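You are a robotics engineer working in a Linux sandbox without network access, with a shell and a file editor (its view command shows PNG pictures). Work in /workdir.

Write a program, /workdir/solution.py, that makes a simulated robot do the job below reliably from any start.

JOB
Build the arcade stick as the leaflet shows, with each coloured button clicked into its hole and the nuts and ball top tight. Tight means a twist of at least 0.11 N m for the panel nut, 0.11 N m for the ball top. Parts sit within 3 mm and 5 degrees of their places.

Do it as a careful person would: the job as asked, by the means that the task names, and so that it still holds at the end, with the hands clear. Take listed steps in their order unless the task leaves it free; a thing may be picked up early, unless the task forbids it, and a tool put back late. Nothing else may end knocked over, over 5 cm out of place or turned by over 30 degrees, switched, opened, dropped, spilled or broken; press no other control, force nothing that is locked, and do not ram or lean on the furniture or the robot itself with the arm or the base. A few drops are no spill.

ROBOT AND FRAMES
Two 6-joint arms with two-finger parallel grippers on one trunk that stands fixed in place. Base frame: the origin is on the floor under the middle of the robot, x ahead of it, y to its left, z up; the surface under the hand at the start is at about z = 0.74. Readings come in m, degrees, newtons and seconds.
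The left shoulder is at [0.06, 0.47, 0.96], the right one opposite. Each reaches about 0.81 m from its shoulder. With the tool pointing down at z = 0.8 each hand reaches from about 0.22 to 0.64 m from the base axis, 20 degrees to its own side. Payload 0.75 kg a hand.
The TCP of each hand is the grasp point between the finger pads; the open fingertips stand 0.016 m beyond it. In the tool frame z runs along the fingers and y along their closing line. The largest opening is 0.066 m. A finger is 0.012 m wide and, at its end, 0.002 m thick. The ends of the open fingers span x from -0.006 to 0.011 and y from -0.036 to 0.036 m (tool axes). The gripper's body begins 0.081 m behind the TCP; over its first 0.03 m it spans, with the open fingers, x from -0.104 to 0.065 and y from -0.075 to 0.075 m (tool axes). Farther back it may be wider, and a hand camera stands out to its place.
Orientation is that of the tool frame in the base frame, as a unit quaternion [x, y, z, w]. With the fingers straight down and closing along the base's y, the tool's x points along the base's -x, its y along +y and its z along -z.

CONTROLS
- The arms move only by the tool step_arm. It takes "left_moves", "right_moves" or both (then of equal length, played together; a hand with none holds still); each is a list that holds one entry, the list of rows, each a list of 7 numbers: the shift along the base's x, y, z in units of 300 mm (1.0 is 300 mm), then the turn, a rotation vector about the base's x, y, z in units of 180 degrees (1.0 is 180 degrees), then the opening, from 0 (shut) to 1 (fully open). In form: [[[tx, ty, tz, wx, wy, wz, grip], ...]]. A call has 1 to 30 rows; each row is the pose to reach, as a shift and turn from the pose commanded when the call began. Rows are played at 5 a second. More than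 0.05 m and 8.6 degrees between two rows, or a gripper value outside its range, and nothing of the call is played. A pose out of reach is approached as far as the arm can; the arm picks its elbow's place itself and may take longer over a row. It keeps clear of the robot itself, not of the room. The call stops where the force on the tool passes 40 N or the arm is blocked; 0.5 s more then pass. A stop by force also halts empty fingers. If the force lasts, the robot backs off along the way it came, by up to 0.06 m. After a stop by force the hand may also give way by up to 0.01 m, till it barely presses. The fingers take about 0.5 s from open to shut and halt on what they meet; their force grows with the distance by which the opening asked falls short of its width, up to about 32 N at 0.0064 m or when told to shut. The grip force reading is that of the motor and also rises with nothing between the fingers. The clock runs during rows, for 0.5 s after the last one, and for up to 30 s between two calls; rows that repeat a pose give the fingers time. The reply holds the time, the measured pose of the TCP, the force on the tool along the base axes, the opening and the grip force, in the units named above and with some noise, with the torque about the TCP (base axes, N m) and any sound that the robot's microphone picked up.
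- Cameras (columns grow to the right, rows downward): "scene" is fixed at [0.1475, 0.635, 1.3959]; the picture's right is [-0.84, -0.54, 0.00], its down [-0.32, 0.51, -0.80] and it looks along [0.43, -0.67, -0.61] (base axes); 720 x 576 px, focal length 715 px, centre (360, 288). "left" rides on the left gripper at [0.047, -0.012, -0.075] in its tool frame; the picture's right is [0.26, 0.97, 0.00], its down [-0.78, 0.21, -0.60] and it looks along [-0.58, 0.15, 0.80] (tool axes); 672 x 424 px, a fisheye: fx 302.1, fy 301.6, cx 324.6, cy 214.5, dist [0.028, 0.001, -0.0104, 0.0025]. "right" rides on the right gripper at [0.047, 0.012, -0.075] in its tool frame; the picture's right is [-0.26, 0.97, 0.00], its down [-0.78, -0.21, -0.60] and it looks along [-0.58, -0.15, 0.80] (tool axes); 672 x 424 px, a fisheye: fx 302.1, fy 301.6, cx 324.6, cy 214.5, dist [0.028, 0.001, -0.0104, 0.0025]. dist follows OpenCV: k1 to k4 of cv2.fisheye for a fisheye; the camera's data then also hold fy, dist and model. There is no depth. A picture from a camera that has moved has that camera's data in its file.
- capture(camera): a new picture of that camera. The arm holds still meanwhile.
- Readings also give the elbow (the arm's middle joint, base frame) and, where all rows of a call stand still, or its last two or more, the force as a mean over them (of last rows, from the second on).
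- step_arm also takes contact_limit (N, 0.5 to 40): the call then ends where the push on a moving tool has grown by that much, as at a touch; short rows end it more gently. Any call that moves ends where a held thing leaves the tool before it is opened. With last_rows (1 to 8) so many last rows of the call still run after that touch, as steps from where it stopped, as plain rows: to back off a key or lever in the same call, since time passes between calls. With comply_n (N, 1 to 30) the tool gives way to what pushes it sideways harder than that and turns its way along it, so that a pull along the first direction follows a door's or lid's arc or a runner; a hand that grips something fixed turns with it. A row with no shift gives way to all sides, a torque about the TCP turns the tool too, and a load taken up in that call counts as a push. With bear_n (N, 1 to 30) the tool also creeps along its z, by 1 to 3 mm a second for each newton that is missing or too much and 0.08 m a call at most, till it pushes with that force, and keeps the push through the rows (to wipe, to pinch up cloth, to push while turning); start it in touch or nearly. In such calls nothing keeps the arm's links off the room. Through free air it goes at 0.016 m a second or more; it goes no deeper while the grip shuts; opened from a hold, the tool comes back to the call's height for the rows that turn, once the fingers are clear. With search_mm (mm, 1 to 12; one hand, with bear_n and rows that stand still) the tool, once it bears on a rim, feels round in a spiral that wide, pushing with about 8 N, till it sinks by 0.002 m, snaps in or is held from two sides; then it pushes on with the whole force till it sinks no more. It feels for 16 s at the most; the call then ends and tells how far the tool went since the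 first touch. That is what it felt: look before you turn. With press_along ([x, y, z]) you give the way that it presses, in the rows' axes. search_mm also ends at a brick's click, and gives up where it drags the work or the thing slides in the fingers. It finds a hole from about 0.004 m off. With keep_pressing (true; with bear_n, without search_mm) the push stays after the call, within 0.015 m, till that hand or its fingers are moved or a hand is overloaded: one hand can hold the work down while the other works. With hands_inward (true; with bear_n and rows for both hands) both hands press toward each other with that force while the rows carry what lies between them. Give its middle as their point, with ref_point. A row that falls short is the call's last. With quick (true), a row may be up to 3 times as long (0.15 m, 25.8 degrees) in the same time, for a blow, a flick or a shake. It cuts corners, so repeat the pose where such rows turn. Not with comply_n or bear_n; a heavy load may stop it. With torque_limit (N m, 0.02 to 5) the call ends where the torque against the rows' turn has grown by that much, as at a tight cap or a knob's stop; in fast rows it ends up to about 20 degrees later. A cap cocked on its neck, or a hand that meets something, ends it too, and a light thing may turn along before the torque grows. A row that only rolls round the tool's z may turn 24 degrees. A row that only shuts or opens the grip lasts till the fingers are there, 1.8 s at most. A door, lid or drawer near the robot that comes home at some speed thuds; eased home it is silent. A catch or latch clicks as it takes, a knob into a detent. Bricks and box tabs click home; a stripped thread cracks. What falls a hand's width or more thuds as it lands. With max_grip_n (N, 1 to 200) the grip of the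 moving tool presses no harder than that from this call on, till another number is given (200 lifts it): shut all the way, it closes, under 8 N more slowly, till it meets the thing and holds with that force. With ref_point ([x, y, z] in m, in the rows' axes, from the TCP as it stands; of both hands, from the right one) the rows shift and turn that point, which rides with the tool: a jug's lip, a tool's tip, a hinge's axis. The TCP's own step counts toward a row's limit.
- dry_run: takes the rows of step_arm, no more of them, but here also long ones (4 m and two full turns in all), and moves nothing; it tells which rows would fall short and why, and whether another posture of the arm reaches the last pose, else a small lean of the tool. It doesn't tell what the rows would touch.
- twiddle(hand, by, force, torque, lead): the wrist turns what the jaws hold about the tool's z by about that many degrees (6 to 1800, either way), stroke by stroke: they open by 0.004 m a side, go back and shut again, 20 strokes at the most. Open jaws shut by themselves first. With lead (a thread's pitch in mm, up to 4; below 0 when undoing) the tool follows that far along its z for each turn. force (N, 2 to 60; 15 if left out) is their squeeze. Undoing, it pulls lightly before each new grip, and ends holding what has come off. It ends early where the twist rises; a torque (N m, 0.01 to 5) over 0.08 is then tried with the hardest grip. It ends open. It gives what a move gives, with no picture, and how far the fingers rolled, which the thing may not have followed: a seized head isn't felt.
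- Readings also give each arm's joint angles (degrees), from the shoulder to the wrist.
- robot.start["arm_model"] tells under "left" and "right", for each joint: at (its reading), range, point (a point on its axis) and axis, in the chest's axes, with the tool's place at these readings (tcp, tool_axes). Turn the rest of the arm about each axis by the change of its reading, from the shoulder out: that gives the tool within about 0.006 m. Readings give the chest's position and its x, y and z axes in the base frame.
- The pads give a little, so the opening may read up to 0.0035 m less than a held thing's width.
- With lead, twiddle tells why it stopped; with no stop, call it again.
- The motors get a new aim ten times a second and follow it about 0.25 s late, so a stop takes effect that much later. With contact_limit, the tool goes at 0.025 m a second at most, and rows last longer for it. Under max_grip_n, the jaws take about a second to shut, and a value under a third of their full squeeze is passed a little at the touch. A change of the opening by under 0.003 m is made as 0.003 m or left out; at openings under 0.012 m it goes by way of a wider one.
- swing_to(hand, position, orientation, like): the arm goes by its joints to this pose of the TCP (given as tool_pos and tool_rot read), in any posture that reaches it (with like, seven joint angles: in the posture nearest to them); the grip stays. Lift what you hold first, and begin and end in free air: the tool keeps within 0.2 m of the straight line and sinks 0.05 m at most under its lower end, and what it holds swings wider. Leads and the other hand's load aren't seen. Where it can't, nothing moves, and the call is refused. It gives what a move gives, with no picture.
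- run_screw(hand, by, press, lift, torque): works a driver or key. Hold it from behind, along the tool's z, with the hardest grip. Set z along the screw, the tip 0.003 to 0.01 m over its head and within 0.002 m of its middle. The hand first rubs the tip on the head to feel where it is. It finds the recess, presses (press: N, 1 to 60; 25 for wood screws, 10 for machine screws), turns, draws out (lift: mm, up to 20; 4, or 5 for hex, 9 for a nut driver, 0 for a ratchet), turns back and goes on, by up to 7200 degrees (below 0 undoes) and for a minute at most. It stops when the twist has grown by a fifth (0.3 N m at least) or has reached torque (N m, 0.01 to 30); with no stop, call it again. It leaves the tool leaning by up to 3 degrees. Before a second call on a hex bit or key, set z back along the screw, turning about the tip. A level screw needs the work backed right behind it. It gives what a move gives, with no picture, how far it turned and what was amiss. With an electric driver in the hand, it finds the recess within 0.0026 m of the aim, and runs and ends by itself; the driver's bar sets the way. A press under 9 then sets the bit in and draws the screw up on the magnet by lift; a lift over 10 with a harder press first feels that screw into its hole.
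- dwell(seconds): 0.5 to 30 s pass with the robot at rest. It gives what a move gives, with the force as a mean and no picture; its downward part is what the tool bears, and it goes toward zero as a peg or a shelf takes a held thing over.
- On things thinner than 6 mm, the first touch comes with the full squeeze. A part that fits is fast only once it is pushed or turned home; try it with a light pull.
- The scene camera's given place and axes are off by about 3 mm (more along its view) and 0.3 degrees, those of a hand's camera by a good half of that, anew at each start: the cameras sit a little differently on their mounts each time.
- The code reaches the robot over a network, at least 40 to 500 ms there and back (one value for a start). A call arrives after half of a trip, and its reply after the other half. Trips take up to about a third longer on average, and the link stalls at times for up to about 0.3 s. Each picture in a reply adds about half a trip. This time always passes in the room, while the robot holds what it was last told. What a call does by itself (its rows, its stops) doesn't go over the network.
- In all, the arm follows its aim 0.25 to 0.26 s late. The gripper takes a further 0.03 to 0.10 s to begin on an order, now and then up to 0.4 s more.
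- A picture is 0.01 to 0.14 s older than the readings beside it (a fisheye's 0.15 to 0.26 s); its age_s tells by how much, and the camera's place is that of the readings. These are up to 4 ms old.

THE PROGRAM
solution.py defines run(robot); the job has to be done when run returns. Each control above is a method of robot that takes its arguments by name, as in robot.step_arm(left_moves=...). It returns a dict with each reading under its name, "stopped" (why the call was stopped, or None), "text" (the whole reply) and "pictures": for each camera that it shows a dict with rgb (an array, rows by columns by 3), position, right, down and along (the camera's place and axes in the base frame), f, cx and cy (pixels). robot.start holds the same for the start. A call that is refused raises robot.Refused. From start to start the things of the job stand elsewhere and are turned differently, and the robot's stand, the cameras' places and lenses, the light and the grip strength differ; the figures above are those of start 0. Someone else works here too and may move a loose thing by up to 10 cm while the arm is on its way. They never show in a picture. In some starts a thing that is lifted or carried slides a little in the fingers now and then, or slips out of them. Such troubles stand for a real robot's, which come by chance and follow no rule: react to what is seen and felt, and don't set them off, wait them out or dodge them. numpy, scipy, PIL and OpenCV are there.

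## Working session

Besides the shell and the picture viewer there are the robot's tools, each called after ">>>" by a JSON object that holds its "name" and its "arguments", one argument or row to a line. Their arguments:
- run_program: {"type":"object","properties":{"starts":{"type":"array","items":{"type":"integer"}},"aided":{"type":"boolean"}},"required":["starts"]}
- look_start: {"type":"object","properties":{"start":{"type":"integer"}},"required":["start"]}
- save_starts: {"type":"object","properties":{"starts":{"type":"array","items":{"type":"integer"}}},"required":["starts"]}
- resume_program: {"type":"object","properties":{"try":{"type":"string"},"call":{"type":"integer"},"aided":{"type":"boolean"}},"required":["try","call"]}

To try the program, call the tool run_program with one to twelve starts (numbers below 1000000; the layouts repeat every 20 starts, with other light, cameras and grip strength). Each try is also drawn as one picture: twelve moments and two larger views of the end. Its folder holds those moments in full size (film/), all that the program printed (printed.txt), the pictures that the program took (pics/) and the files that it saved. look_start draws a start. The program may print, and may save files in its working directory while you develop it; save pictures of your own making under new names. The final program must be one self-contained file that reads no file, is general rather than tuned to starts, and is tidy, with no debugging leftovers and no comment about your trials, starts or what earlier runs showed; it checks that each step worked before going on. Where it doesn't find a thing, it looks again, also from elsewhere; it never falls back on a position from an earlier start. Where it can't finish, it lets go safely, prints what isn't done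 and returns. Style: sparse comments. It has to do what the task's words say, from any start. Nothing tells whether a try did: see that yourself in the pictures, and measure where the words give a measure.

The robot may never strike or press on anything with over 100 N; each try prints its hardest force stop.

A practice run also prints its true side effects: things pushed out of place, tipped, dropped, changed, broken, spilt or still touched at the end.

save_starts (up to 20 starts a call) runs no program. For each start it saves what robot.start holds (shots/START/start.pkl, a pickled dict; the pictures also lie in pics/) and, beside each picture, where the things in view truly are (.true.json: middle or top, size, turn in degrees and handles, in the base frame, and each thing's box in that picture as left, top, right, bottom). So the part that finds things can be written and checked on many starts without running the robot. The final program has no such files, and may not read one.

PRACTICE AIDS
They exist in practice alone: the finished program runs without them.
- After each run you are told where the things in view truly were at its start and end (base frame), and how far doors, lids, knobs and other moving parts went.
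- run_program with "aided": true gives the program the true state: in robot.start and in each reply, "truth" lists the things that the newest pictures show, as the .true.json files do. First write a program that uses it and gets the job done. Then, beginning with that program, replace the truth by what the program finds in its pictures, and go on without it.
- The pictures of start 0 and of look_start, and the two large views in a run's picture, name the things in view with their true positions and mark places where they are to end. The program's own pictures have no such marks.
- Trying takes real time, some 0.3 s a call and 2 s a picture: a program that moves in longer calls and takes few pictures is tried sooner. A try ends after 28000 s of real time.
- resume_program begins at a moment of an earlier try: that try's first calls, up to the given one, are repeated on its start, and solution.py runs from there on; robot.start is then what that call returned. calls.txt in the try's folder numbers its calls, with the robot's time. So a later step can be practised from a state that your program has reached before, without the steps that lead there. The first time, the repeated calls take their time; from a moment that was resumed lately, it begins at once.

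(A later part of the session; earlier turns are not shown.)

View /workdir/v/m0.png

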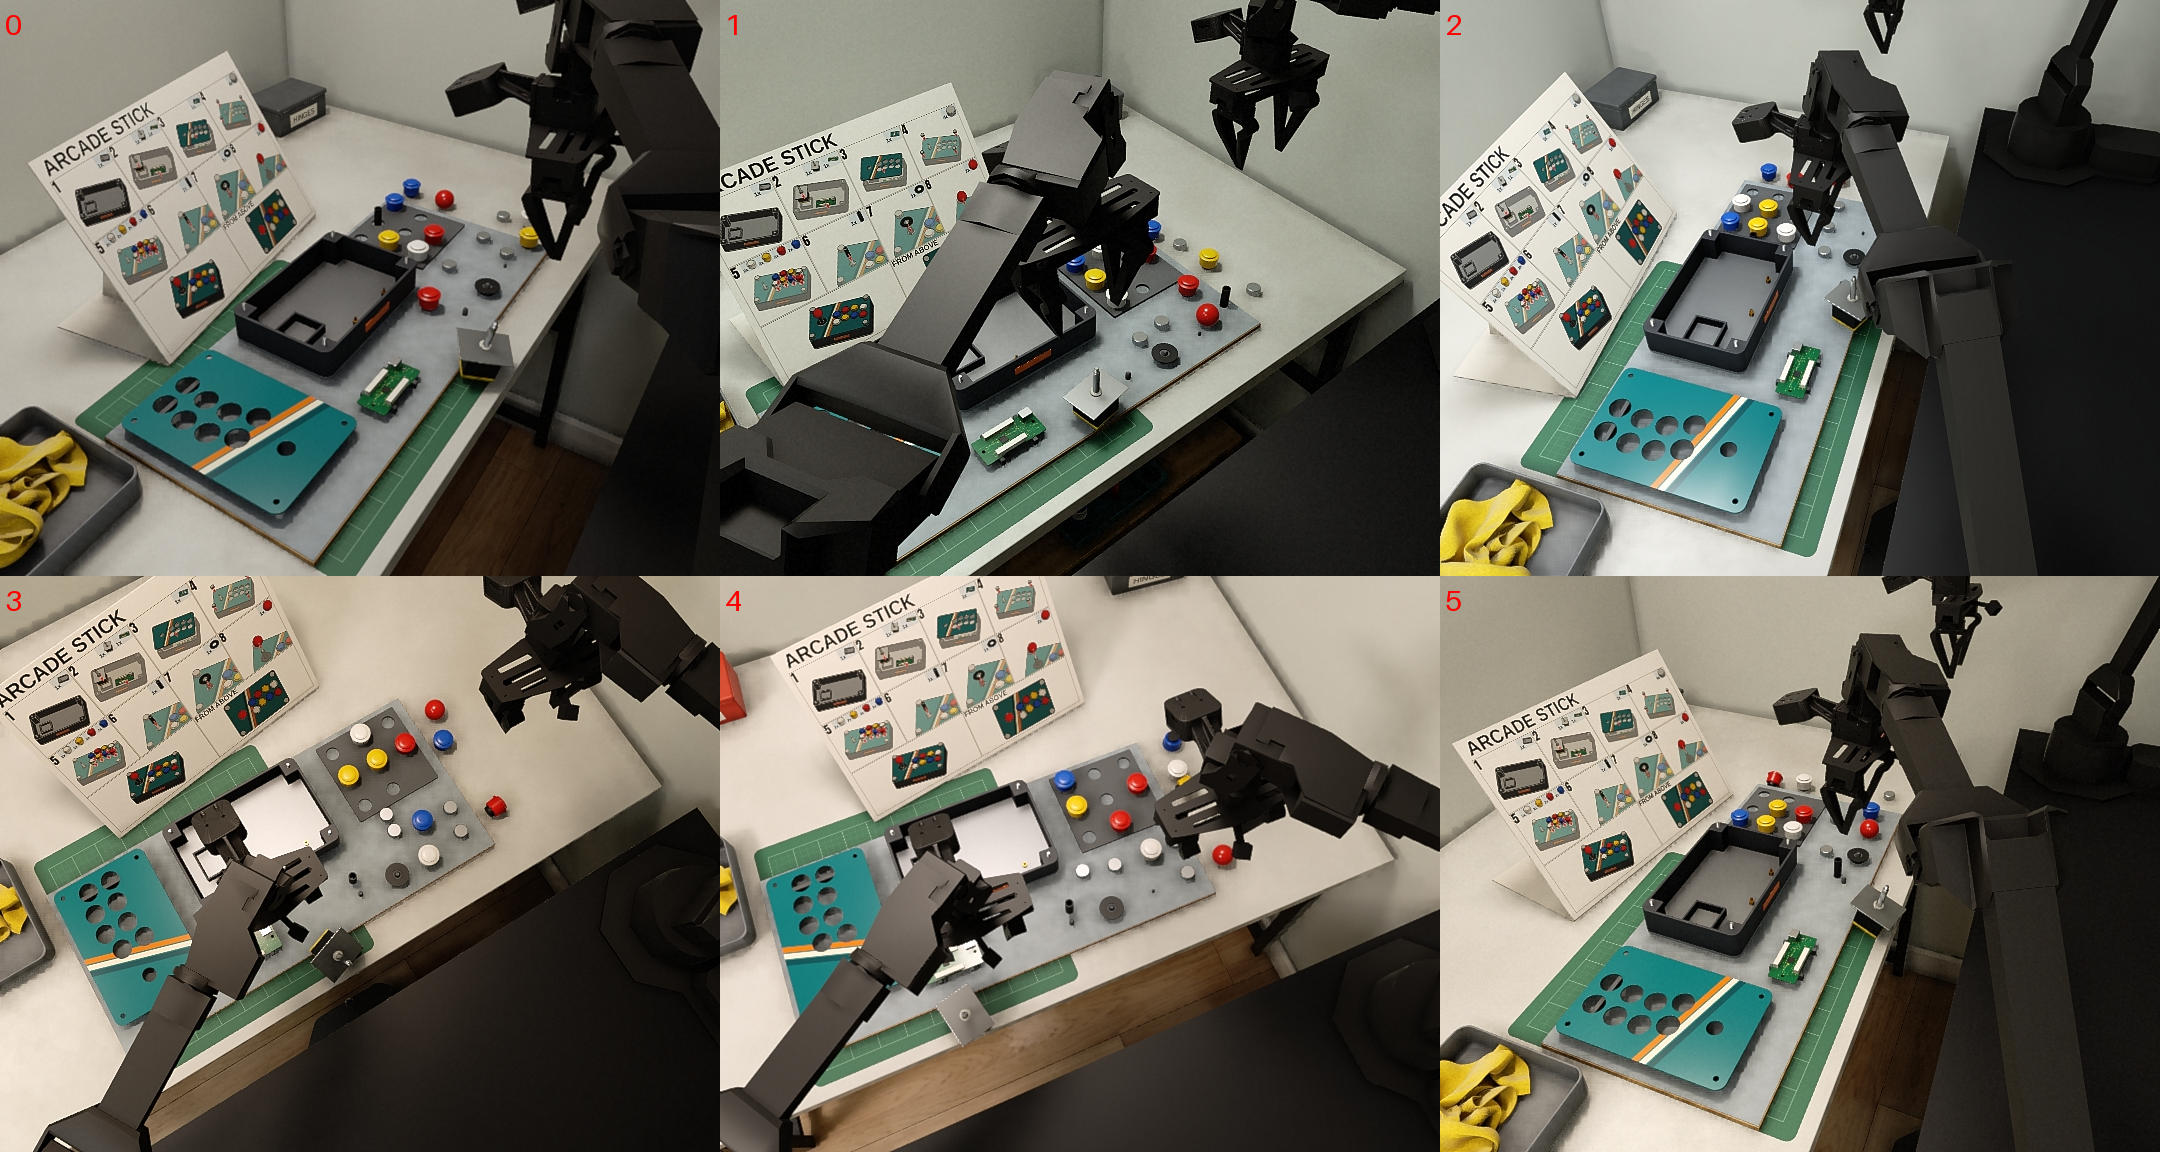

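View /workdir/v/m6.png

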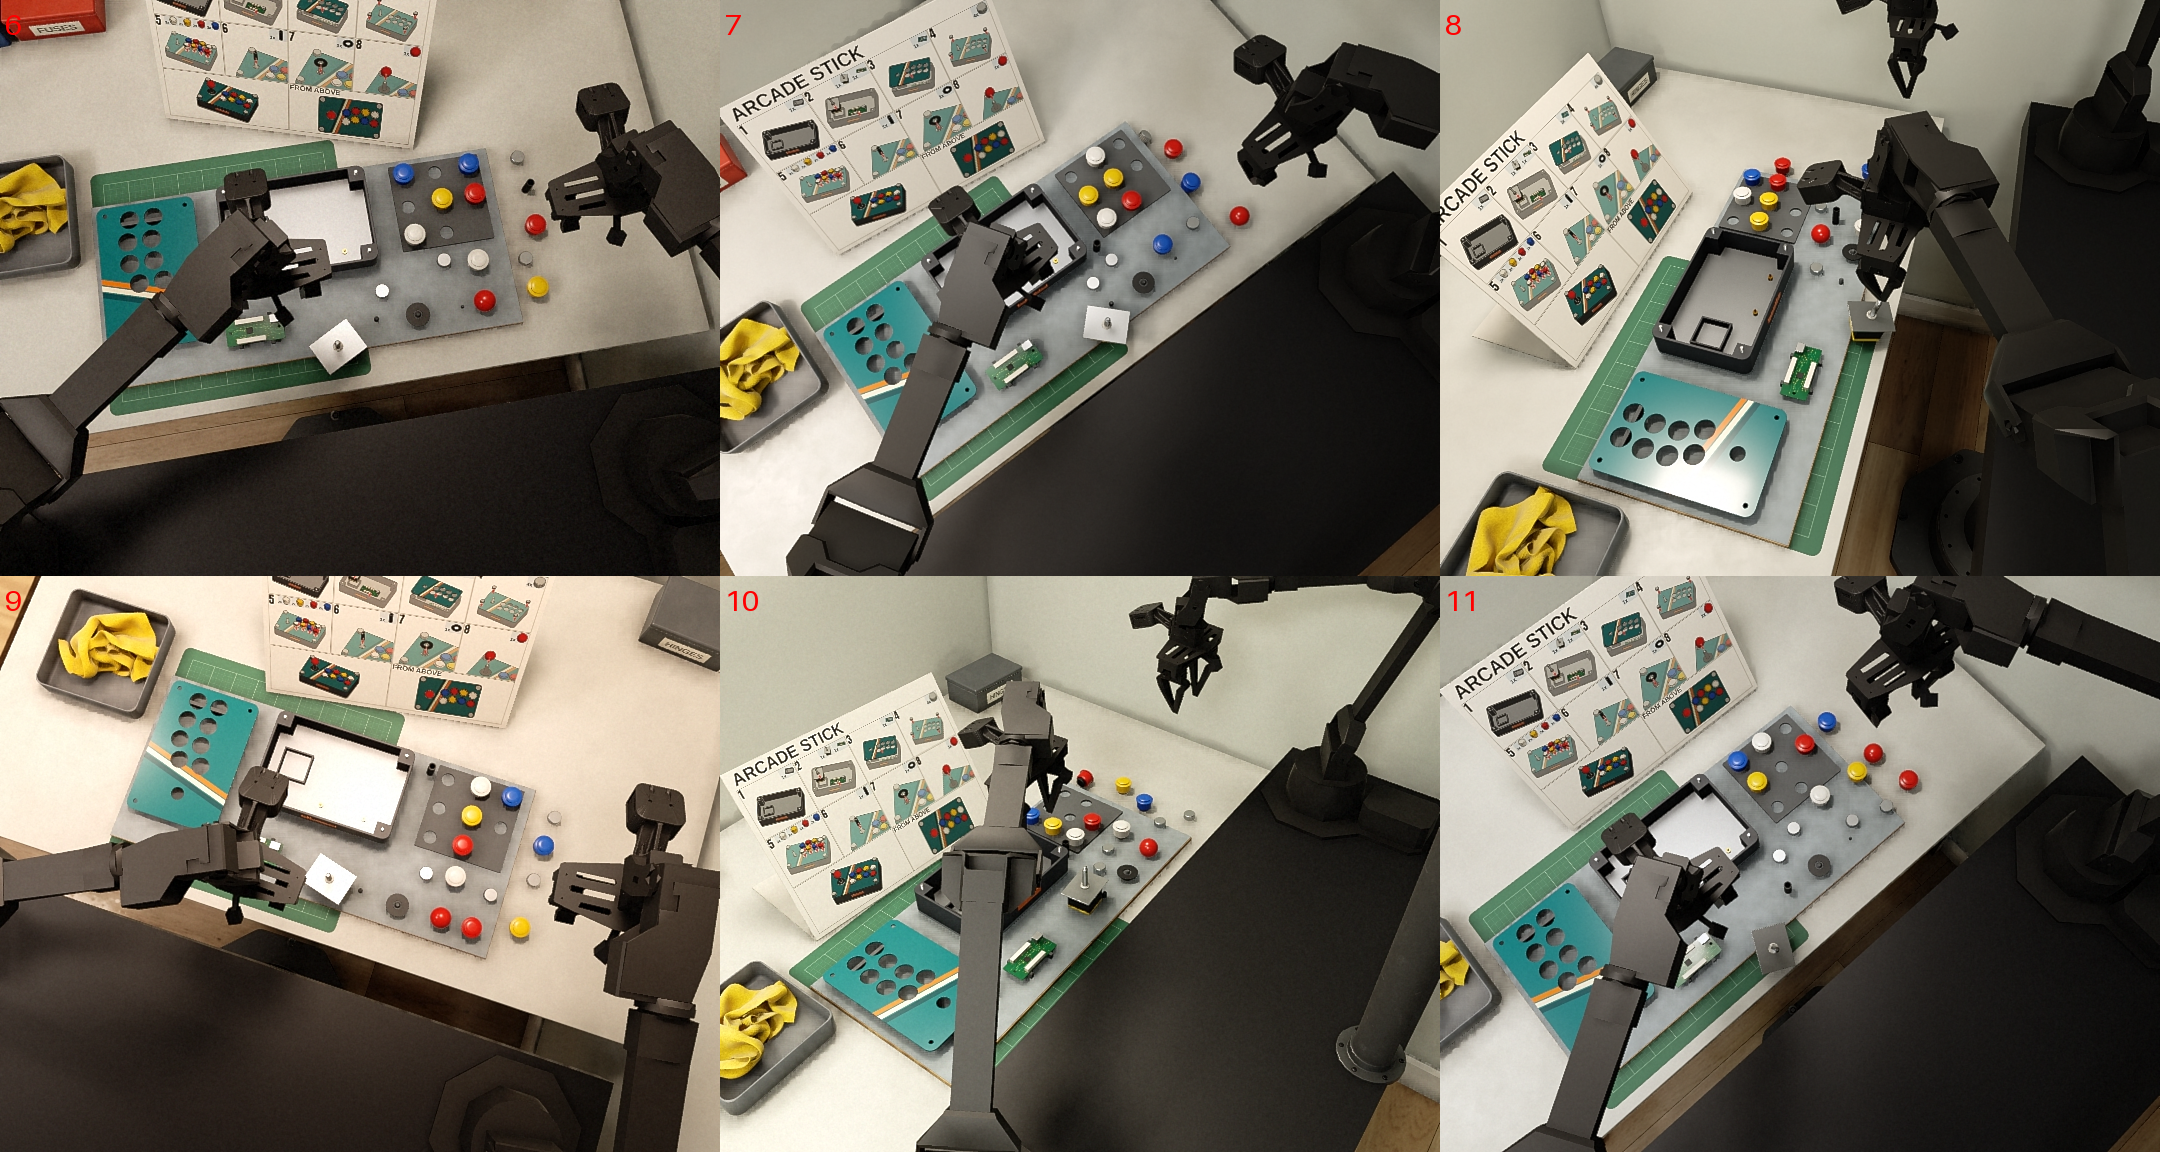

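View /workdir/v/m12.png

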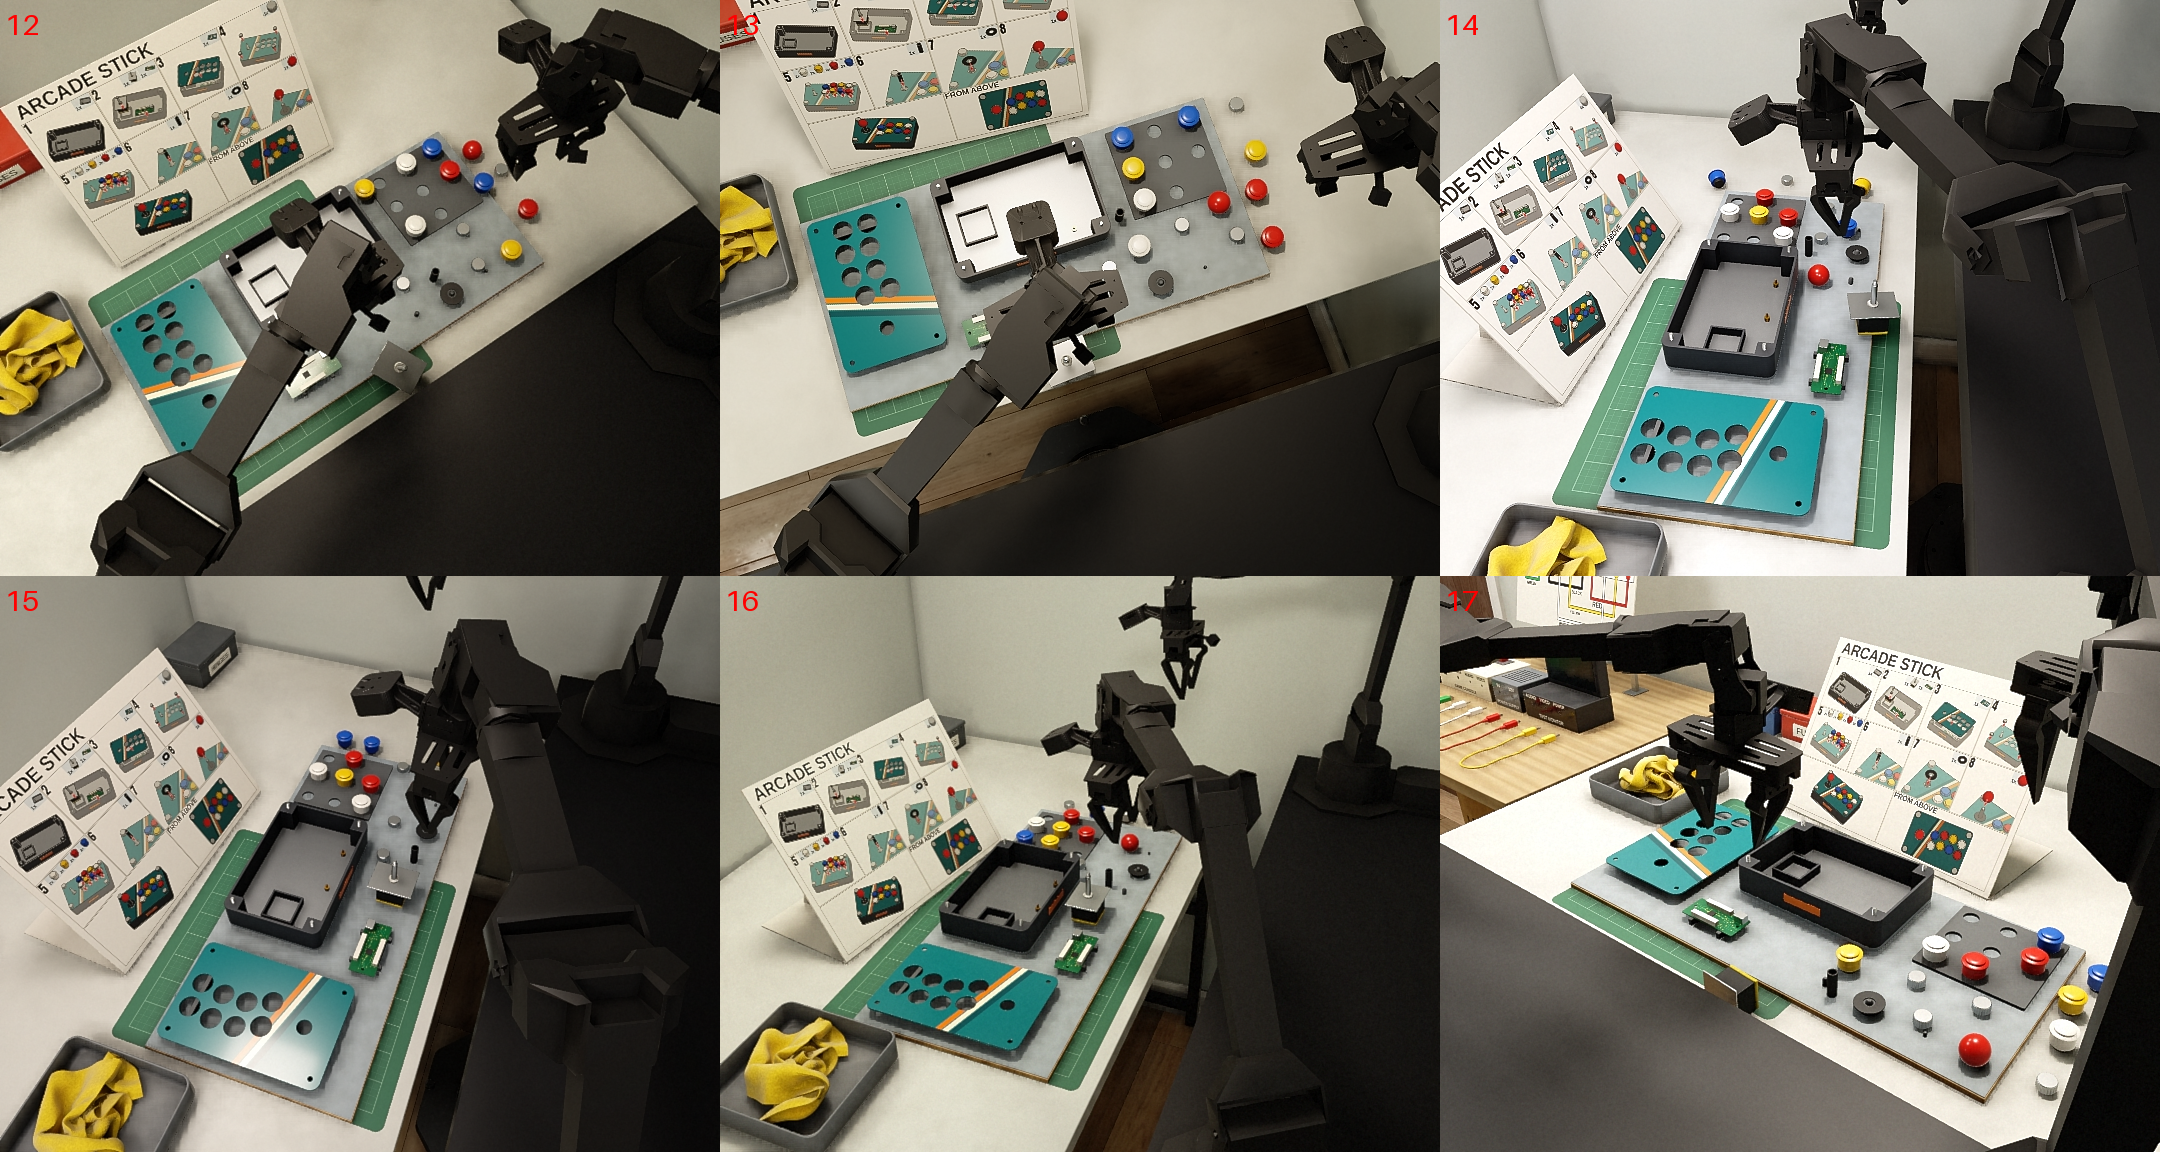

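```bash
cd /workdir; cat > dev/truth.py <<'E'
import json,pickle,sys
def things(s):
    out={}
    for c in ['scene','left','right']:
        d=json.load(open(f'/workdir/shots/{s}/pics/000_{c}.true.json'))
        for t in d['things']:
            out[(t['name'],tuple(t['centre']))]=t
    return list(out.values())
if __name__=='__main__':
  for s in range(20):
    T=things(s)
    st=pickle.load(open(f'/workdir/shots/{s}/start.pkl','rb'))
    print('==',s,len(T),'L',st['left_tool_pos'],'R',st['right_tool_pos'],'chest',st['chest position'], 'sh',st['arm_model']['left']['point'][1],'cam',st['pictures']['scene']['position'])
    for t in T:
        if t['name'] in('top panel','encoder board','joystick unit','dust washer') or t['tilt']>3 or 'ball' in t['name'] or 'sleeve' in t['name']:
            print('   ',t['name'],t['centre'],t['yaw'],t['tilt'],t['foot_top_z'])
  print(set(k for s in range(20) for t in things(s) for k in t))
  print(set((t['name'],tuple(t['size'])) for s in range(20) for t in things(s)))
E
python3 dev/truth.py
```

```text
== 0 16 L [0.2819, 0.0574, 1.0418] R [0.3737, -0.2847, 1.0211] chest [-0.0001, -0.0001, 0.9599] sh [0.06, 0.47, 0.0] cam [0.1475 0.635  1.3959]
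    encoder board [0.45, 0.08, 0.766] -90.0 0 [0.76, 0.772]
    joystick unit [0.371, -0.024, 0.789] 121.0 12 [0.737, 0.842]
    top panel [0.565, 0.228, 0.765] 0.0 0 [0.764, 0.767]
    shaft sleeve [0.662, -0.243, 0.768] -132.0 0 [0.75, 0.785]
    dust washer [0.433, -0.175, 0.761] -90.0 0 [0.76, 0.762]
== 1 16 L [0.2839, 0.0532, 1.0634] R [0.3625, -0.2732, 1.0725] chest [0.0, -0.0, 0.9601] sh [0.06, 0.47, 0.0] cam [-0.0891  0.3517  1.5244]
    encoder board [0.4, 0.08, 0.766] -90.0 0 [0.76, 0.772]
    joystick unit [0.369, -0.037, 0.794] 10.0 0 [0.75, 0.838]
    top panel [0.515, 0.228, 0.765] 0.0 0 [0.764, 0.767]
    shaft sleeve [0.407, -0.323, 0.768] -37.0 0 [0.75, 0.785]
    dust washer [0.383, -0.175, 0.761] -90.0 0 [0.76, 0.762]
== 2 16 L [0.3519, 0.0022, 0.9694] R [0.3446, -0.3464, 1.0671] chest [0.0, -0.0, 0.9601] sh [0.06, 0.47, 0.0] cam [0.1806 0.6043 1.4818]
    encoder board [0.35, 0.08, 0.766] -90.0 0 [0.76, 0.772]
    joystick unit [0.306, -0.05, 0.794] 67.0 0 [0.75, 0.838]
    top panel [0.465, 0.228, 0.765] 0.0 0 [0.764, 0.767]
    shaft sleeve [0.504, -0.152, 0.768] -178.0 0 [0.75, 0.785]
    dust washer [0.333, -0.175, 0.761] -90.0 0 [0.76, 0.762]
== 3 16 L [0.3509, 0.0226, 0.9699] R [0.3737, -0.3564, 1.0842] chest [0.0001, 0.0, 0.9599] sh [0.06, 0.47, 0.0] cam [ 0.1798 -0.0136  1.7919]
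    encoder board [0.35, 0.08, 0.766] -90.0 0 [0.76, 0.772]
    joystick unit [0.269, -0.03, 0.789] -161.0 34 [0.737, 0.84]
    top panel [0.465, 0.228, 0.765] 0.0 0 [0.764, 0.767]
    shaft sleeve [0.363, -0.111, 0.768] 145.0 0 [0.75, 0.785]
    dust washer [0.333, -0.175, 0.761] -90.0 0 [0.76, 0.762]
    red arcade button [0.346, -0.371, 0.755] 8.0 82 [0.732, 0.779]
== 4 16 L [0.35, 0.0309, 0.9702] R [0.3253, -0.2618, 1.0711] chest [0.0, -0.0, 0.9599] sh [0.06, 0.47, 0.0] cam [9.4300e-02 1.3000e-03 1.7601e+00]
    encoder board [0.4, 0.08, 0.766] -90.0 0 [0.76, 0.772]
    joystick unit [0.311, 0.085, 0.788] 103.0 13 [0.737, 0.839]
    top panel [0.515, 0.228, 0.765] 0.0 0 [0.764, 0.767]
    shaft sleeve [0.408, -0.115, 0.768] -48.0 0 [0.75, 0.785]
    dust washer [0.383, -0.175, 0.761] -90.0 0 [0.76, 0.762]
    blue arcade button [0.62, -0.396, 0.755] -33.0 180 [0.74, 0.77]
    yellow arcade button [0.531, -0.376, 0.755] 159.0 82 [0.734, 0.777]
== 5 16 L [0.3515, 0.0059, 0.9699] R [0.3, -0.3278, 1.0534] chest [0.0001, 0.0, 0.9598] sh [0.06, 0.47, 0.0] cam [0.176  0.6216 1.4041]
    encoder board [0.4, 0.08, 0.766] -90.0 0 [0.76, 0.772]
    joystick unit [0.311, -0.039, 0.788] 76.0 13 [0.737, 0.839]
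    top panel [0.515, 0.228, 0.765] 0.0 0 [0.764, 0.767]
    shaft sleeve [0.402, -0.122, 0.768] -81.0 0 [0.75, 0.785]
    dust washer [0.383, -0.175, 0.761] -90.0 0 [0.76, 0.762]
== 6 16 L [0.3514, 0.0167, 0.9703] R [0.387, -0.3857, 0.9936] chest [-0.0, -0.0001, 0.9599] sh [0.06, 0.47, 0.0] cam [ 0.18   -0.0505  1.7832]
    encoder board [0.35, 0.08, 0.766] -90.0 0 [0.76, 0.772]
    joystick unit [0.3, -0.044, 0.794] -152.0 0 [0.75, 0.838]
    top panel [0.465, 0.228, 0.765] 0.0 0 [0.764, 0.767]
    shaft sleeve [0.514, -0.392, 0.758] -78.0 0 [0.74, 0.775]
    dust washer [0.333, -0.175, 0.761] -90.0 0 [0.76, 0.762]
== 7 16 L [0.3504, 0.0291, 0.9697] R [0.2768, -0.3566, 1.0251] chest [-0.0001, 0.0, 0.9598] sh [0.06, 0.47, 0.0] cam [0.1447 0.0673 1.7582]
    encoder board [0.3, 0.08, 0.766] -90.0 0 [0.76, 0.772]
    joystick unit [0.259, -0.077, 0.794] -45.0 0 [0.75, 0.838]
    top panel [0.415, 0.228, 0.765] 0.0 0 [0.764, 0.767]
    shaft sleeve [0.38, -0.149, 0.768] 173.0 0 [0.75, 0.785]
    dust washer [0.283, -0.175, 0.761] -90.0 0 [0.76, 0.762]
    panel nut [0.498, -0.347, 0.752] 23.0 39 [0.737, 0.766]
    blue arcade button [0.377, -0.353, 0.757] -4.0 10 [0.738, 0.775]
== 8 16 L [0.3509, 0.0264, 0.9703] R [0.4, -0.3208, 1.0177] chest [0.0, 0.0001, 0.96] sh [0.06, 0.47, 0.0] cam [0.3236 0.5196 1.5411]
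    encoder board [0.45, 0.08, 0.766] -90.0 0 [0.76, 0.772]
    joystick unit [0.37, -0.032, 0.789] -67.0 13 [0.737, 0.842]
    top panel [0.565, 0.228, 0.765] 0.0 0 [0.764, 0.767]
    shaft sleeve [0.482, -0.245, 0.768] 88.0 0 [0.75, 0.785]
    dust washer [0.433, -0.175, 0.761] -90.0 0 [0.76, 0.762]
    panel nut [0.554, -0.348, 0.751] -154.0 35 [0.737, 0.765]
== 9 16 L [0.286, -0.029, 0.9941] R [0.3613, -0.4297, 1.0915] chest [-0.0, 0.0001, 0.96] sh [0.06, 0.47, 0.0] cam [ 0.2304 -0.1922  1.8049]
    encoder board [0.35, 0.03, 0.766] -90.0 0 [0.76, 0.772]
    joystick unit [0.336, -0.108, 0.794] -15.0 0 [0.75, 0.838]
    top panel [0.465, 0.178, 0.765] 0.0 0 [0.764, 0.767]
    shaft sleeve [0.567, -0.209, 0.768] -28.0 0 [0.75, 0.785]
    dust washer [0.333, -0.225, 0.761] -90.0 0 [0.76, 0.762]
== 10 16 L [0.3511, -0.0034, 0.9695] R [0.2982, -0.3568, 1.0246] chest [0.0001, -0.0002, 0.9599] sh [0.06, 0.47, 0.0] cam [-0.2443  0.7129  1.7175]
    encoder board [0.3, 0.08, 0.766] -90.0 0 [0.76, 0.772]
    joystick unit [0.305, -0.076, 0.794] 6.0 0 [0.75, 0.838]
    top panel [0.415, 0.228, 0.765] 0.0 0 [0.764, 0.767]
    shaft sleeve [0.403, -0.154, 0.768] 120.0 0 [0.75, 0.785]
    dust washer [0.283, -0.175, 0.761] -90.0 0 [0.76, 0.762]
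== 11 16 L [0.3494, 0.0401, 0.9704] R [0.3737, -0.3271, 1.0592] chest [-0.0001, -0.0, 0.96] sh [0.06, 0.47, 0.0] cam [0.1431 0.035  1.7597]
    encoder board [0.35, 0.08, 0.766] -90.0 0 [0.76, 0.772]
    joystick unit [0.274, -0.027, 0.79] -115.0 14 [0.737, 0.843]
    top panel [0.465, 0.228, 0.765] 0.0 0 [0.764, 0.767]
    shaft sleeve [0.337, -0.11, 0.768] -90.0 0 [0.75, 0.785]
    dust washer [0.333, -0.175, 0.761] -90.0 0 [0.76, 0.762]
== 12 16 L [0.2849, -0.0344, 0.9697] R [0.3145, -0.3364, 1.0327] chest [-0.0, -0.0003, 0.96] sh [0.06, 0.47, 0.0] cam [0.0877 0.0869 1.7396]
    encoder board [0.3, 0.03, 0.766] -90.0 0 [0.76, 0.772]
    joystick unit [0.226, -0.082, 0.79] 117.0 15 [0.736, 0.844]
    top panel [0.415, 0.178, 0.765] 0.0 0 [0.764, 0.767]
    shaft sleeve [0.322, -0.218, 0.768] -76.0 0 [0.75, 0.785]
    dust washer [0.283, -0.225, 0.761] -90.0 0 [0.76, 0.762]
== 13 16 L [0.3516, -0.0059, 0.9702] R [0.3972, -0.3734, 1.0328] chest [-0.0001, -0.0, 0.9601] sh [0.06, 0.47, 0.0] cam [ 2.4620e-01 -1.2000e-03  1.8137e+00]
    encoder board [0.4, 0.08, 0.766] -90.0 0 [0.76, 0.772]
    joystick unit [0.315, -0.005, 0.784] 3.0 0 [0.74, 0.828]
    top panel [0.515, 0.228, 0.765] 0.0 0 [0.764, 0.767]
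    shaft sleeve [0.499, -0.149, 0.768] -143.0 0 [0.75, 0.785]
    dust washer [0.383, -0.175, 0.761] -90.0 0 [0.76, 0.762]
== 14 16 L [0.3502, 0.0326, 0.9992] R [0.3525, -0.3611, 1.0308] chest [-0.0, 0.0001, 0.96] sh [0.06, 0.47, 0.0] cam [0.3013 0.6812 1.4509]
    encoder board [0.35, 0.08, 0.766] -90.0 0 [0.76, 0.772]
    joystick unit [0.299, -0.022, 0.794] -79.0 0 [0.75, 0.838]
    top panel [0.465, 0.228, 0.765] 0.0 0 [0.764, 0.767]
    shaft sleeve [0.413, -0.171, 0.768] -123.0 0 [0.75, 0.785]
    dust washer [0.333, -0.175, 0.761] -90.0 0 [0.76, 0.762]
    blue arcade button [0.615, -0.365, 0.755] -128.0 82 [0.733, 0.778]
    yellow arcade button [0.341, -0.377, 0.755] -156.0 83 [0.734, 0.776]
== 15 16 L [0.2856, 0.039, 1.0468] R [0.4175, -0.4261, 1.0518] chest [-0.0, 0.0001, 0.96] sh [0.06, 0.47, 0.0] cam [0.2114 0.5263 1.5423]
    encoder board [0.35, 0.08, 0.766] -90.0 0 [0.76, 0.772]
    joystick unit [0.35, -0.032, 0.794] -90.0 0 [0.75, 0.838]
    top panel [0.465, 0.228, 0.765] 0.0 0 [0.764, 0.767]
    shaft sleeve [0.337, -0.11, 0.768] -90.0 0 [0.75, 0.785]
    dust washer [0.333, -0.175, 0.761] -90.0 0 [0.76, 0.762]
== 16 16 L [0.3512, 0.0222, 0.9697] R [0.3665, -0.3489, 1.0448] chest [0.0, 0.0001, 0.9601] sh [0.06, 0.47, 0.0] cam [0.0445 0.9659 1.5334]
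    encoder board [0.4, 0.08, 0.766] -90.0 0 [0.76, 0.772]
    joystick unit [0.422, -0.027, 0.794] 1.0 0 [0.75, 0.838]
    top panel [0.515, 0.228, 0.765] 0.0 0 [0.764, 0.767]
    shaft sleeve [0.419, -0.12, 0.768] 23.0 0 [0.75, 0.785]
    dust washer [0.383, -0.175, 0.761] -90.0 0 [0.76, 0.762]
    blue arcade button [0.528, -0.353, 0.756] 171.0 8 [0.739, 0.774]
== 17 16 L [0.2868, -0.0208, 0.9698] R [0.3381, -0.3627, 1.0811] chest [-0.0001, -0.0, 0.96] sh [0.06, 0.47, 0.0] cam [-0.2376 -0.5057  1.3651]
    encoder board [0.35, 0.08, 0.766] -90.0 0 [0.76, 0.772]
    joystick unit [0.224, -0.04, 0.762] -94.0 90 [0.727, 0.797]
    top panel [0.465, 0.228, 0.765] 0.0 0 [0.764, 0.767]
    shaft sleeve [0.328, -0.126, 0.768] 160.0 0 [0.75, 0.785]
    dust washer [0.333, -0.175, 0.761] -90.0 0 [0.76, 0.762]
== 18 16 L [0.3512, -0.0116, 0.9705] R [0.408, -0.3446, 1.0926] chest [0.0001, -0.0, 0.9599] sh [0.06, 0.47, 0.0] cam [-0.0697  0.3355  1.6303]
    encoder board [0.35, 0.08, 0.766] -90.0 0 [0.76, 0.772]
    joystick unit [0.35, -0.032, 0.794] -90.0 0 [0.75, 0.838]
    top panel [0.465, 0.228, 0.765] 0.0 0 [0.764, 0.767]
    shaft sleeve [0.359, -0.102, 0.768] -56.0 0 [0.75, 0.785]
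    dust washer [0.333, -0.175, 0.761] -90.0 0 [0.76, 0.762]
    white arcade button [0.513, -0.192, 0.767] 81.0 65 [0.74, 0.794]
== 19 16 L [0.2881, 0.0096, 1.0363] R [0.329, -0.3537, 1.021] chest [-0.0, -0.0, 0.9599] sh [0.06, 0.47, 0.0] cam [0.1571 0.5714 1.548 ]
    encoder board [0.35, 0.08, 0.766] -90.0 0 [0.76, 0.772]
    joystick unit [0.305, -0.073, 0.794] 164.0 0 [0.75, 0.838]
    top panel [0.465, 0.228, 0.765] 0.0 0 [0.764, 0.767]
    shaft sleeve [0.363, -0.101, 0.768] -8.0 0 [0.75, 0.785]
    dust washer [0.333, -0.175, 0.761] -90.0 0 [0.76, 0.762]
{'centre', 'name', 'yaw', 'box', 'size', 'tilt', 'foot_top_z'}
{('dust washer', (0.037, 0.037, 0.002)), ('joystick unit', (0.054, 0.07, 0.088)), ('panel nut', (0.022, 0.022, 0.013)), ('white arcade button', (0.033, 0.033, 0.03)), ('top panel', (0.236, 0.156, 0.003)), ('red arcade button', (0.033, 0.033, 0.03)), ('encoder board', (0.09, 0.04, 0.012)), ('yellow arcade button', (0.033, 0.033, 0.03)), ('shaft sleeve', (0.013, 0.013, 0.036)), ('blue arcade button', (0.033, 0.033, 0.03))}
```

```bash
cd /workdir; cat > solution.py <<'E'
import numpy as np, time, pickle
from scipy.spatial.transform import Rotation as Rot

DOWN = np.diag([-1., 1., -1.])

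def run(robot):
    cmd = {h: (np.array(robot.start[h + '_tool_pos']), Rot.from_quat(robot.start[h + '_tool_rot']).as_matrix()) for h in ('left', 'right')}
    def move(h, p, R, g=1.0, hold=2, **kw):
        p0, R0 = cmd[h]
        p = np.array(p, float)
        rv = Rot.from_matrix(R @ R0.T).as_rotvec()
        n = int(max(np.linalg.norm(p - p0) / 0.03, np.degrees(np.linalg.norm(rv)) / 7, 1)) + 1
        rows = [list((p - p0) * k / n / 0.3) + list(rv * k / n / np.pi) + [g] for k in range(1, n + 1)]
        rows += [rows[-1]] * hold
        t = time.time()
        r = robot.step_arm(**{h + '_moves': [[[float(x) for x in w] for w in rows]]}, **kw)
        cmd[h] = (p, R)
        print('MOVE', h, p, 'real', round(time.time() - t, 2), list(r['pictures']), r['stopped'])
        print(r['text'])
        return r
    def cap(c):
        t = time.time()
        r = robot.capture(camera=c)
        print('CAP', c, round(time.time() - t, 2), list(r.keys()))
        return r
    Ry = lambda a: Rot.from_euler('y', a, degrees=True).as_matrix()
    Rz = lambda a: Rot.from_euler('z', a, degrees=True).as_matrix()
    move('left', [0.35, 0.35, 1.05], DOWN)
    r = cap('scene'); print(r['text'])
    move('right', [0.50, -0.05, 1.0], Ry(-15) @ DOWN)
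    cap('right')
    move('right', [0.61, -0.06, 0.98], Ry(-15) @ DOWN)
    cap('right')
    move('right', [0.61, -0.12, 0.88], Ry(-15) @ DOWN)
    cap('right')
    move('right', [0.5, -0.05, 0.90], DOWN)
    cap('right')
    move('right', [0.45, -0.25, 0.85], DOWN)
    cap('right')
    move('right', [0.40, -0.3, 1.05], DOWN)
    move('left', [0.45, 0.2, 0.92], DOWN)
    cap('left')
    move('left', [0.62, 0.1, 0.98], Ry(-15) @ DOWN)
    cap('left')
    move('left', [0.62, 0.1, 0.88], Ry(-15) @ DOWN)
    cap('left')
    move('left', [0.55, 0.03, 0.86], DOWN)
    cap('left')
    move('left', [0.43, 0.08, 0.83], DOWN)
    cap('left')
E
```

```text
(no output)
```

>>> {"name": "run_program", "arguments": {
  "starts": [0],
  "aided": true
}}

```text
start 0: the program ran to its end; ended at 29 s after 23 calls; force stops 0; side effects: none; picture: runs/002_start0/film.png
truly, at the start (base frame, m): encoder board middle [0.45, 0.08, 0.766], turned -90.0 degrees; joystick unit middle [0.371, -0.024, 0.789], turned 121.0 degrees; top panel middle [0.565, 0.228, 0.765], turned 0.0 degrees; shaft sleeve middle [0.662, -0.243, 0.768], turned -132.0 degrees; dust washer middle [0.433, -0.175, 0.761], turned -90.0 degrees; panel nut middle [0.444, -0.274, 0.756], turned 51.0 degrees; panel nut middle [0.499, -0.39, 0.746], turned -75.0 degrees; panel nut middle [0.505, -0.195, 0.756], turned 139.0 degrees; panel nut middle [0.494, -0.296, 0.756], turned 81.0 degrees; blue arcade button middle [0.663, -0.3, 0.765], turned -90.0 degrees; red arcade button middle [0.559, -0.246, 0.765], turned -90.0 degrees; yellow arcade button middle [0.427, -0.321, 0.765], turned 91.0 degrees; white arcade button middle [0.559, -0.192, 0.765], turned -56.0 degrees; white arcade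 button middle [0.452, -0.394, 0.755], turned -95.0 degrees; yellow arcade button middle [0.611, -0.192, 0.765], turned -90.0 degrees; blue arcade button middle [0.672, -0.377, 0.755], turned -144.0 degrees
truly, at the end (base frame, m): encoder board middle [0.45, 0.08, 0.766], turned -90.0 degrees; joystick unit middle [0.371, -0.024, 0.789], turned 121.0 degrees; top panel middle [0.565, 0.228, 0.765], turned 0.0 degrees; shaft sleeve middle [0.662, -0.243, 0.768], turned -132.0 degrees; dust washer middle [0.433, -0.175, 0.761], turned -90.0 degrees; panel nut middle [0.444, -0.274, 0.756], turned 51.0 degrees; panel nut middle [0.499, -0.39, 0.746], turned -75.0 degrees; panel nut middle [0.505, -0.195, 0.756], turned 139.0 degrees; panel nut middle [0.494, -0.296, 0.756], turned 81.0 degrees; blue arcade button middle [0.663, -0.3, 0.765], turned -90.0 degrees; red arcade button middle [0.559, -0.246, 0.765], turned -90.0 degrees; yellow arcade button middle [0.427, -0.321, 0.765], turned 91.0 degrees; white arcade button middle [0.559, -0.192, 0.765], turned -56.0 degrees; white arcade button middle [0.452, -0.394, 0.755], turned -95.0 degrees; yellow arcade button middle [0.611, -0.192, 0.765], turned -90.0 degrees; blue arcade button middle [0.672, -0.377, 0.755], turned -144.0 degrees
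t_tool_rot: [0.001, 1.0, -0.003, -0.011]
right_wrist_force: [0.7, 0.2, -1.1]
right_mean force: [0.81, 0.54, -1.69]
right_ft_torque: [0.08, -0.05, 0.0]
right_gripper_width: 0.0661
right_grasp_force: 0.1
right_joint angles: [36.2, -14.2, 0.0, 103.8, 0.4, 91.7, 36.3]
right_elbow: [0.0469, -0.4789, 1.265]
left joints allow a turn about the tool's z of: [210.0, -130.0]
chest position: [-0.0001, -0.0001, 0.9599]
chest axes: [[1.0, 0.0, 0.0], [0.0, 1.0, 0.0], [0.0, 0.0, 1.0]]
CAP left 0.51 ['stopped', 'text', 'taken', 'truth', 'pictures']
MOVE left [0.55 0.03 0.86] real 0.33 [] None
clock: 26.4
left_tool_pos: [0.4887, 0.0666, 0.8421]
left_tool_rot: [0.001, 0.999, -0.003, -0.041]
left_wrist_force: [-4.8, 3.4, 2.2]
left_mean force: [-5.15, 4.33, 1.34]
left_ft_torque: [-0.07, -0.18, 0.02]
left_gripper_width: 0.0661
left_grasp_force: 0.0
left_joint angles: [42.1, 68.5, 0.0, 16.4, 3.5, 98.4, 42.4]
left_elbow: [0.2831, 0.2681, 1.0141]
right_tool_pos: [0.2847, -0.3035, 1.0684]
right_tool_rot: [0.001, 1.0, -0.004, -0.011]
right_wrist_force: [0.8, 0.0, -1.6]
right_mean force: [0.57, 1.02, -1.49]
right_ft_torque: [0.05, -0.06, 0.01]
right_gripper_width: 0.0661
right_grasp_force: 0.2
right_joint angles: [36.2, -14.2, 0.0, 103.8, 0.4, 91.7, 36.2]
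right_elbow: [0.0472, -0.4798, 1.265]
left joints allow a turn about the tool's z of: [210.0, -130.0]
chest position: [-0.0001, -0.0001, 0.9599]
chest axes: [[1.0, 0.0, 0.0], [0.0, 1.0, 0.0], [0.0, 0.0, 1.0]]
CAP left 0.55 ['stopped', 'text', 'taken', 'truth', 'pictures']
MOVE left [0.43 0.08 0.83] real 0.39 [] None
clock: 28.9
left_tool_pos: [0.3669, 0.1204, 0.8015]
left_tool_rot: [-0.001, 0.999, 0.004, -0.051]
left_wrist_force: [4.5, -6.0, -1.8]
left_mean force: [4.16, -4.88, -2.03]
left_ft_torque: [0.14, 0.05, -0.03]
left_gripper_width: 0.0661
left_grasp_force: 0.1
left_joint angles: [47.0, 37.1, 0.0, 85.8, 4.5, 61.6, 44.8]
left_elbow: [0.216, 0.303, 1.163]
right_tool_pos: [0.2848, -0.3035, 1.0687]
right_tool_rot: [0.001, 1.0, -0.004, -0.011]
right_wrist_force: [0.2, 1.1, -2.1]
right_mean force: [1.01, 1.09, -1.1]
right_ft_torque: [0.08, -0.06, 0.0]
right_gripper_width: 0.0661
right_grasp_force: 0.1
right_joint angles: [36.2, -14.3, 0.0, 103.7, 0.4, 91.8, 36.2]
right_elbow: [0.0472, -0.4798, 1.265]
left joints allow a turn about the tool's z of: [220.0, -130.0]
chest position: [-0.0001, -0.0001, 0.9599]
chest axes: [[1.0, 0.0, 0.0], [0.0, 1.0, 0.0], [0.0, 0.0, 1.0]]
CAP left 0.51 ['stopped', 'text', 'taken', 'truth', 'pictures']
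```

```bash
cd /workdir; ls -R runs | head -80; cat runs/002_start0/calls.txt | cut -c1-200; head -70 runs/002_start0/printed.txt; grep -E "MOVE|tool_pos|short|reach" runs/002_start0/printed.txt
```

```text
runs:
002_start0

runs/002_start0:
calls.txt
film
film.png
pics
printed.txt
solution.py

runs/002_start0/film:
00_0s.png
01_3s.png
02_3s.png
03_9s.png
04_9s.png
05_15s.png
06_15s.png
07_20s.png
08_20s.png
09_26s.png
10_26s.png
11_29s.png

runs/002_start0/pics:
000_left.json
000_left.png
000_right.json
000_right.png
000_scene.json
000_scene.png
002_scene.json
002_scene.png
004_right.json
004_right.png
006_right.json
006_right.png
009_right.json
009_right.png
011_right.json
011_right.png
014_right.json
014_right.png
018_left.json
018_left.png
020_left.json
020_left.png
022_left.json
022_left.png
025_left.json
025_left.png
027_left.json
027_left.png
1 3.2 s step_arm
2 3.4 s capture
3 6.0 s step_arm
4 6.1 s capture
5 7.1 s step_arm
6 7.2 s capture
7 9.4 s step_arm
8 9.5 s capture
9 11.7 s step_arm
10 11.8 s capture
11 14.6 s step_arm
12 14.7 s capture
13 17.5 s step_arm
14 20.1 s step_arm
15 20.3 s capture
16 22.1 s step_arm
17 22.3 s capture
18 24.3 s step_arm
19 24.5 s capture
20 26.4 s step_arm
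21 26.6 s capture
22 28.9 s step_arm
23 29.0 s capture
MOVE left [0.35 0.35 1.05] real 0.56 [] None
clock: 3.2
left_tool_pos: [0.3506, 0.3496, 1.0512]
left_tool_rot: [-0.002, 1.0, -0.004, -0.005]
left_wrist_force: [4.3, -2.0, 2.0]
left_mean force: [4.41, -1.68, 2.16]
left_ft_torque: [0.07, 0.11, -0.01]
left_gripper_width: 0.0661
left_grasp_force: 0.0
left_joint angles: [22.1, -8.2, 0.0, 100.9, 0.6, 87.6, 22.3]
left_elbow: [0.0749, 0.4641, 1.265]
right_tool_pos: [0.3736, -0.2848, 1.021]
right_tool_rot: [-0.001, 1.0, -0.004, -0.006]
right_wrist_force: [-0.5, 1.1, 0.1]
right_mean force: [0.54, 0.5, -0.22]
right_ft_torque: [0.0, -0.03, -0.02]
right_gripper_width: 0.0661
right_grasp_force: 0.1
right_joint angles: [30.6, 1.9, 0.0, 95.1, 0.0, 83.9, 30.4]
right_elbow: [0.12, -0.4351, 1.2579]
left joints allow a turn about the tool's z of: [190.0, -150.0]
chest position: [-0.0001, -0.0001, 0.9599]
chest axes: [[1.0, 0.0, 0.0], [0.0, 1.0, 0.0], [0.0, 0.0, 1.0]]
CAP scene 0.46 ['stopped', 'text', 'taken', 'truth', 'pictures']
taken
MOVE right [ 0.5  -0.05  1.  ] real 0.45 [] None
clock: 6.0
left_tool_pos: [0.3504, 0.3497, 1.0511]
left_tool_rot: [-0.002, 1.0, -0.005, -0.005]
left_wrist_force: [4.0, -1.5, 2.5]
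left_ft_torque: [0.12, 0.09, 0.04]
left_gripper_width: 0.0661
left_grasp_force: 0.1
left_joint angles: [22.1, -8.2, 0.0, 101.0, 0.7, 87.6, 22.3]
left_elbow: [0.0749, 0.4641, 1.265]
right_tool_pos: [0.4937, -0.063, 1.0024]
right_tool_rot: [0.001, 0.992, 0.004, 0.127]
right_wrist_force: [-1.4, -2.2, 0.0]
right_ft_torque: [0.14, -0.07, 0.01]
right_gripper_width: 0.0661
right_grasp_force: 0.2
right_joint angles: [46.6, 55.0, 0.0, 13.0, -10.5, 101.4, 43.7]
right_elbow: [0.2519, -0.267, 1.0832]
right hand out of reach, approached as far as the arm can: row 9 (row 9: the arm is stretched; short by 0.016 m and 1.0 degrees)
right joints allow a turn about the tool's z of: [130.0, -210.0]
chest position: [-0.0001, -0.0001, 0.9599]
chest axes: [[1.0, 0.0, 0.0], [0.0, 1.0, 0.0], [0.0, 0.0, 1.0]]
CAP right 0.54 ['stopped', 'text', 'taken', 'truth', 'pictures']
MOVE right [ 0.61 -0.06  0.98] real 0.18 [] None
clock: 7.1
left_tool_pos: [0.3503, 0.3497, 1.051]
left_tool_rot: [-0.002, 1.0, -0.005, -0.005]
left_wrist_force: [3.5, -0.8, 1.3]
left_ft_torque: [0.12, 0.12, -0.01]
left_gripper_width: 0.0661
left_grasp_force: 0.1
left_joint angles: [22.1, -8.2, 0.0, 101.1, 0.7, 87.6, 22.3]
left_elbow: [0.0749, 0.4641, 1.265]
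right_tool_pos: [0.4936, -0.063, 0.9983]
right_tool_rot: [0.0, 0.992, 0.001, 0.124]
right_wrist_force: [-1.2, -1.7, 1.0]
right_ft_torque: [0.11, -0.08, 0.03]
right_gripper_width: 0.0661
right_grasp_force: 0.0
right_joint angles: [46.6, 55.4, 0.0, 13.0, -10.4, 101.5, 43.5]
right_elbow: [0.2531, -0.266, 1.081]
right hand out of reach, approached as far as the arm can: row 1 (row 1: the arm is stretched; short by 0.026 m and 0.0 degrees)
right joints allow a turn about the tool's z of: [130.0, -210.0]
chest position: [-0.0001, -0.0001, 0.9599]
chest axes: [[1.0, 0.0, 0.0], [0.0, 1.0, 0.0], [0.0, 0.0, 1.0]]
MOVE left [0.35 0.35 1.05] real 0.56 [] None
left_tool_pos: [0.3506, 0.3496, 1.0512]
right_tool_pos: [0.3736, -0.2848, 1.021]
MOVE right [ 0.5  -0.05  1.  ] real 0.45 [] None
left_tool_pos: [0.3504, 0.3497, 1.0511]
right_tool_pos: [0.4937, -0.063, 1.0024]
right hand out of reach, approached as far as the arm can: row 9 (row 9: the arm is stretched; short by 0.016 m and 1.0 degrees)
MOVE right [ 0.61 -0.06  0.98] real 0.18 [] None
left_tool_pos: [0.3503, 0.3497, 1.051]
right_tool_pos: [0.4936, -0.063, 0.9983]
right hand out of reach, approached as far as the arm can: row 1 (row 1: the arm is stretched; short by 0.026 m and 0.0 degrees)
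MOVE right [ 0.61 -0.12  0.88] real 0.36 [] None
left_tool_pos: [0.3501, 0.3498, 1.051]
right_tool_pos: [0.4913, -0.125, 0.8843]
MOVE right [ 0.5  -0.05  0.9 ] real 0.37 [] None
left_tool_pos: [0.35, 0.3501, 1.051]
right_tool_pos: [0.3826, -0.0562, 0.9154]
MOVE right [ 0.45 -0.25  0.85] real 0.48 [] None
left_tool_pos: [0.3499, 0.3502, 1.0511]
right_tool_pos: [0.333, -0.255, 0.8677]
MOVE right [ 0.4  -0.3   1.05] real 0.44 [] None
left_tool_pos: [0.3497, 0.3502, 1.0512]
right_tool_pos: [0.2842, -0.3035, 1.0661]
MOVE left [0.45 0.2  0.92] real 0.43 [] None
left_tool_pos: [0.4453, 0.2032, 0.9209]
right_tool_pos: [0.2844, -0.3035, 1.0671]
MOVE left [0.62 0.1  0.98] real 0.33 [] None
left_tool_pos: [0.5593, 0.137, 0.9554]
left hand out of reach, approached as far as the arm can: row 5 (row 5: the arm is stretched; short by 0.014 m and 1.0 degrees)
right_tool_pos: [0.2845, -0.3035, 1.0676]
MOVE left [0.62 0.1  0.88] real 0.34 [] None
left_tool_pos: [0.5572, 0.1381, 0.8478]
right_tool_pos: [0.2846, -0.3035, 1.068]
MOVE left [0.55 0.03 0.86] real 0.33 [] None
left_tool_pos: [0.4887, 0.0666, 0.8421]
right_tool_pos: [0.2847, -0.3035, 1.0684]
MOVE left [0.43 0.08 0.83] real 0.39 [] None
left_tool_pos: [0.3669, 0.1204, 0.8015]
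right_tool_pos: [0.2848, -0.3035, 1.0687]
```

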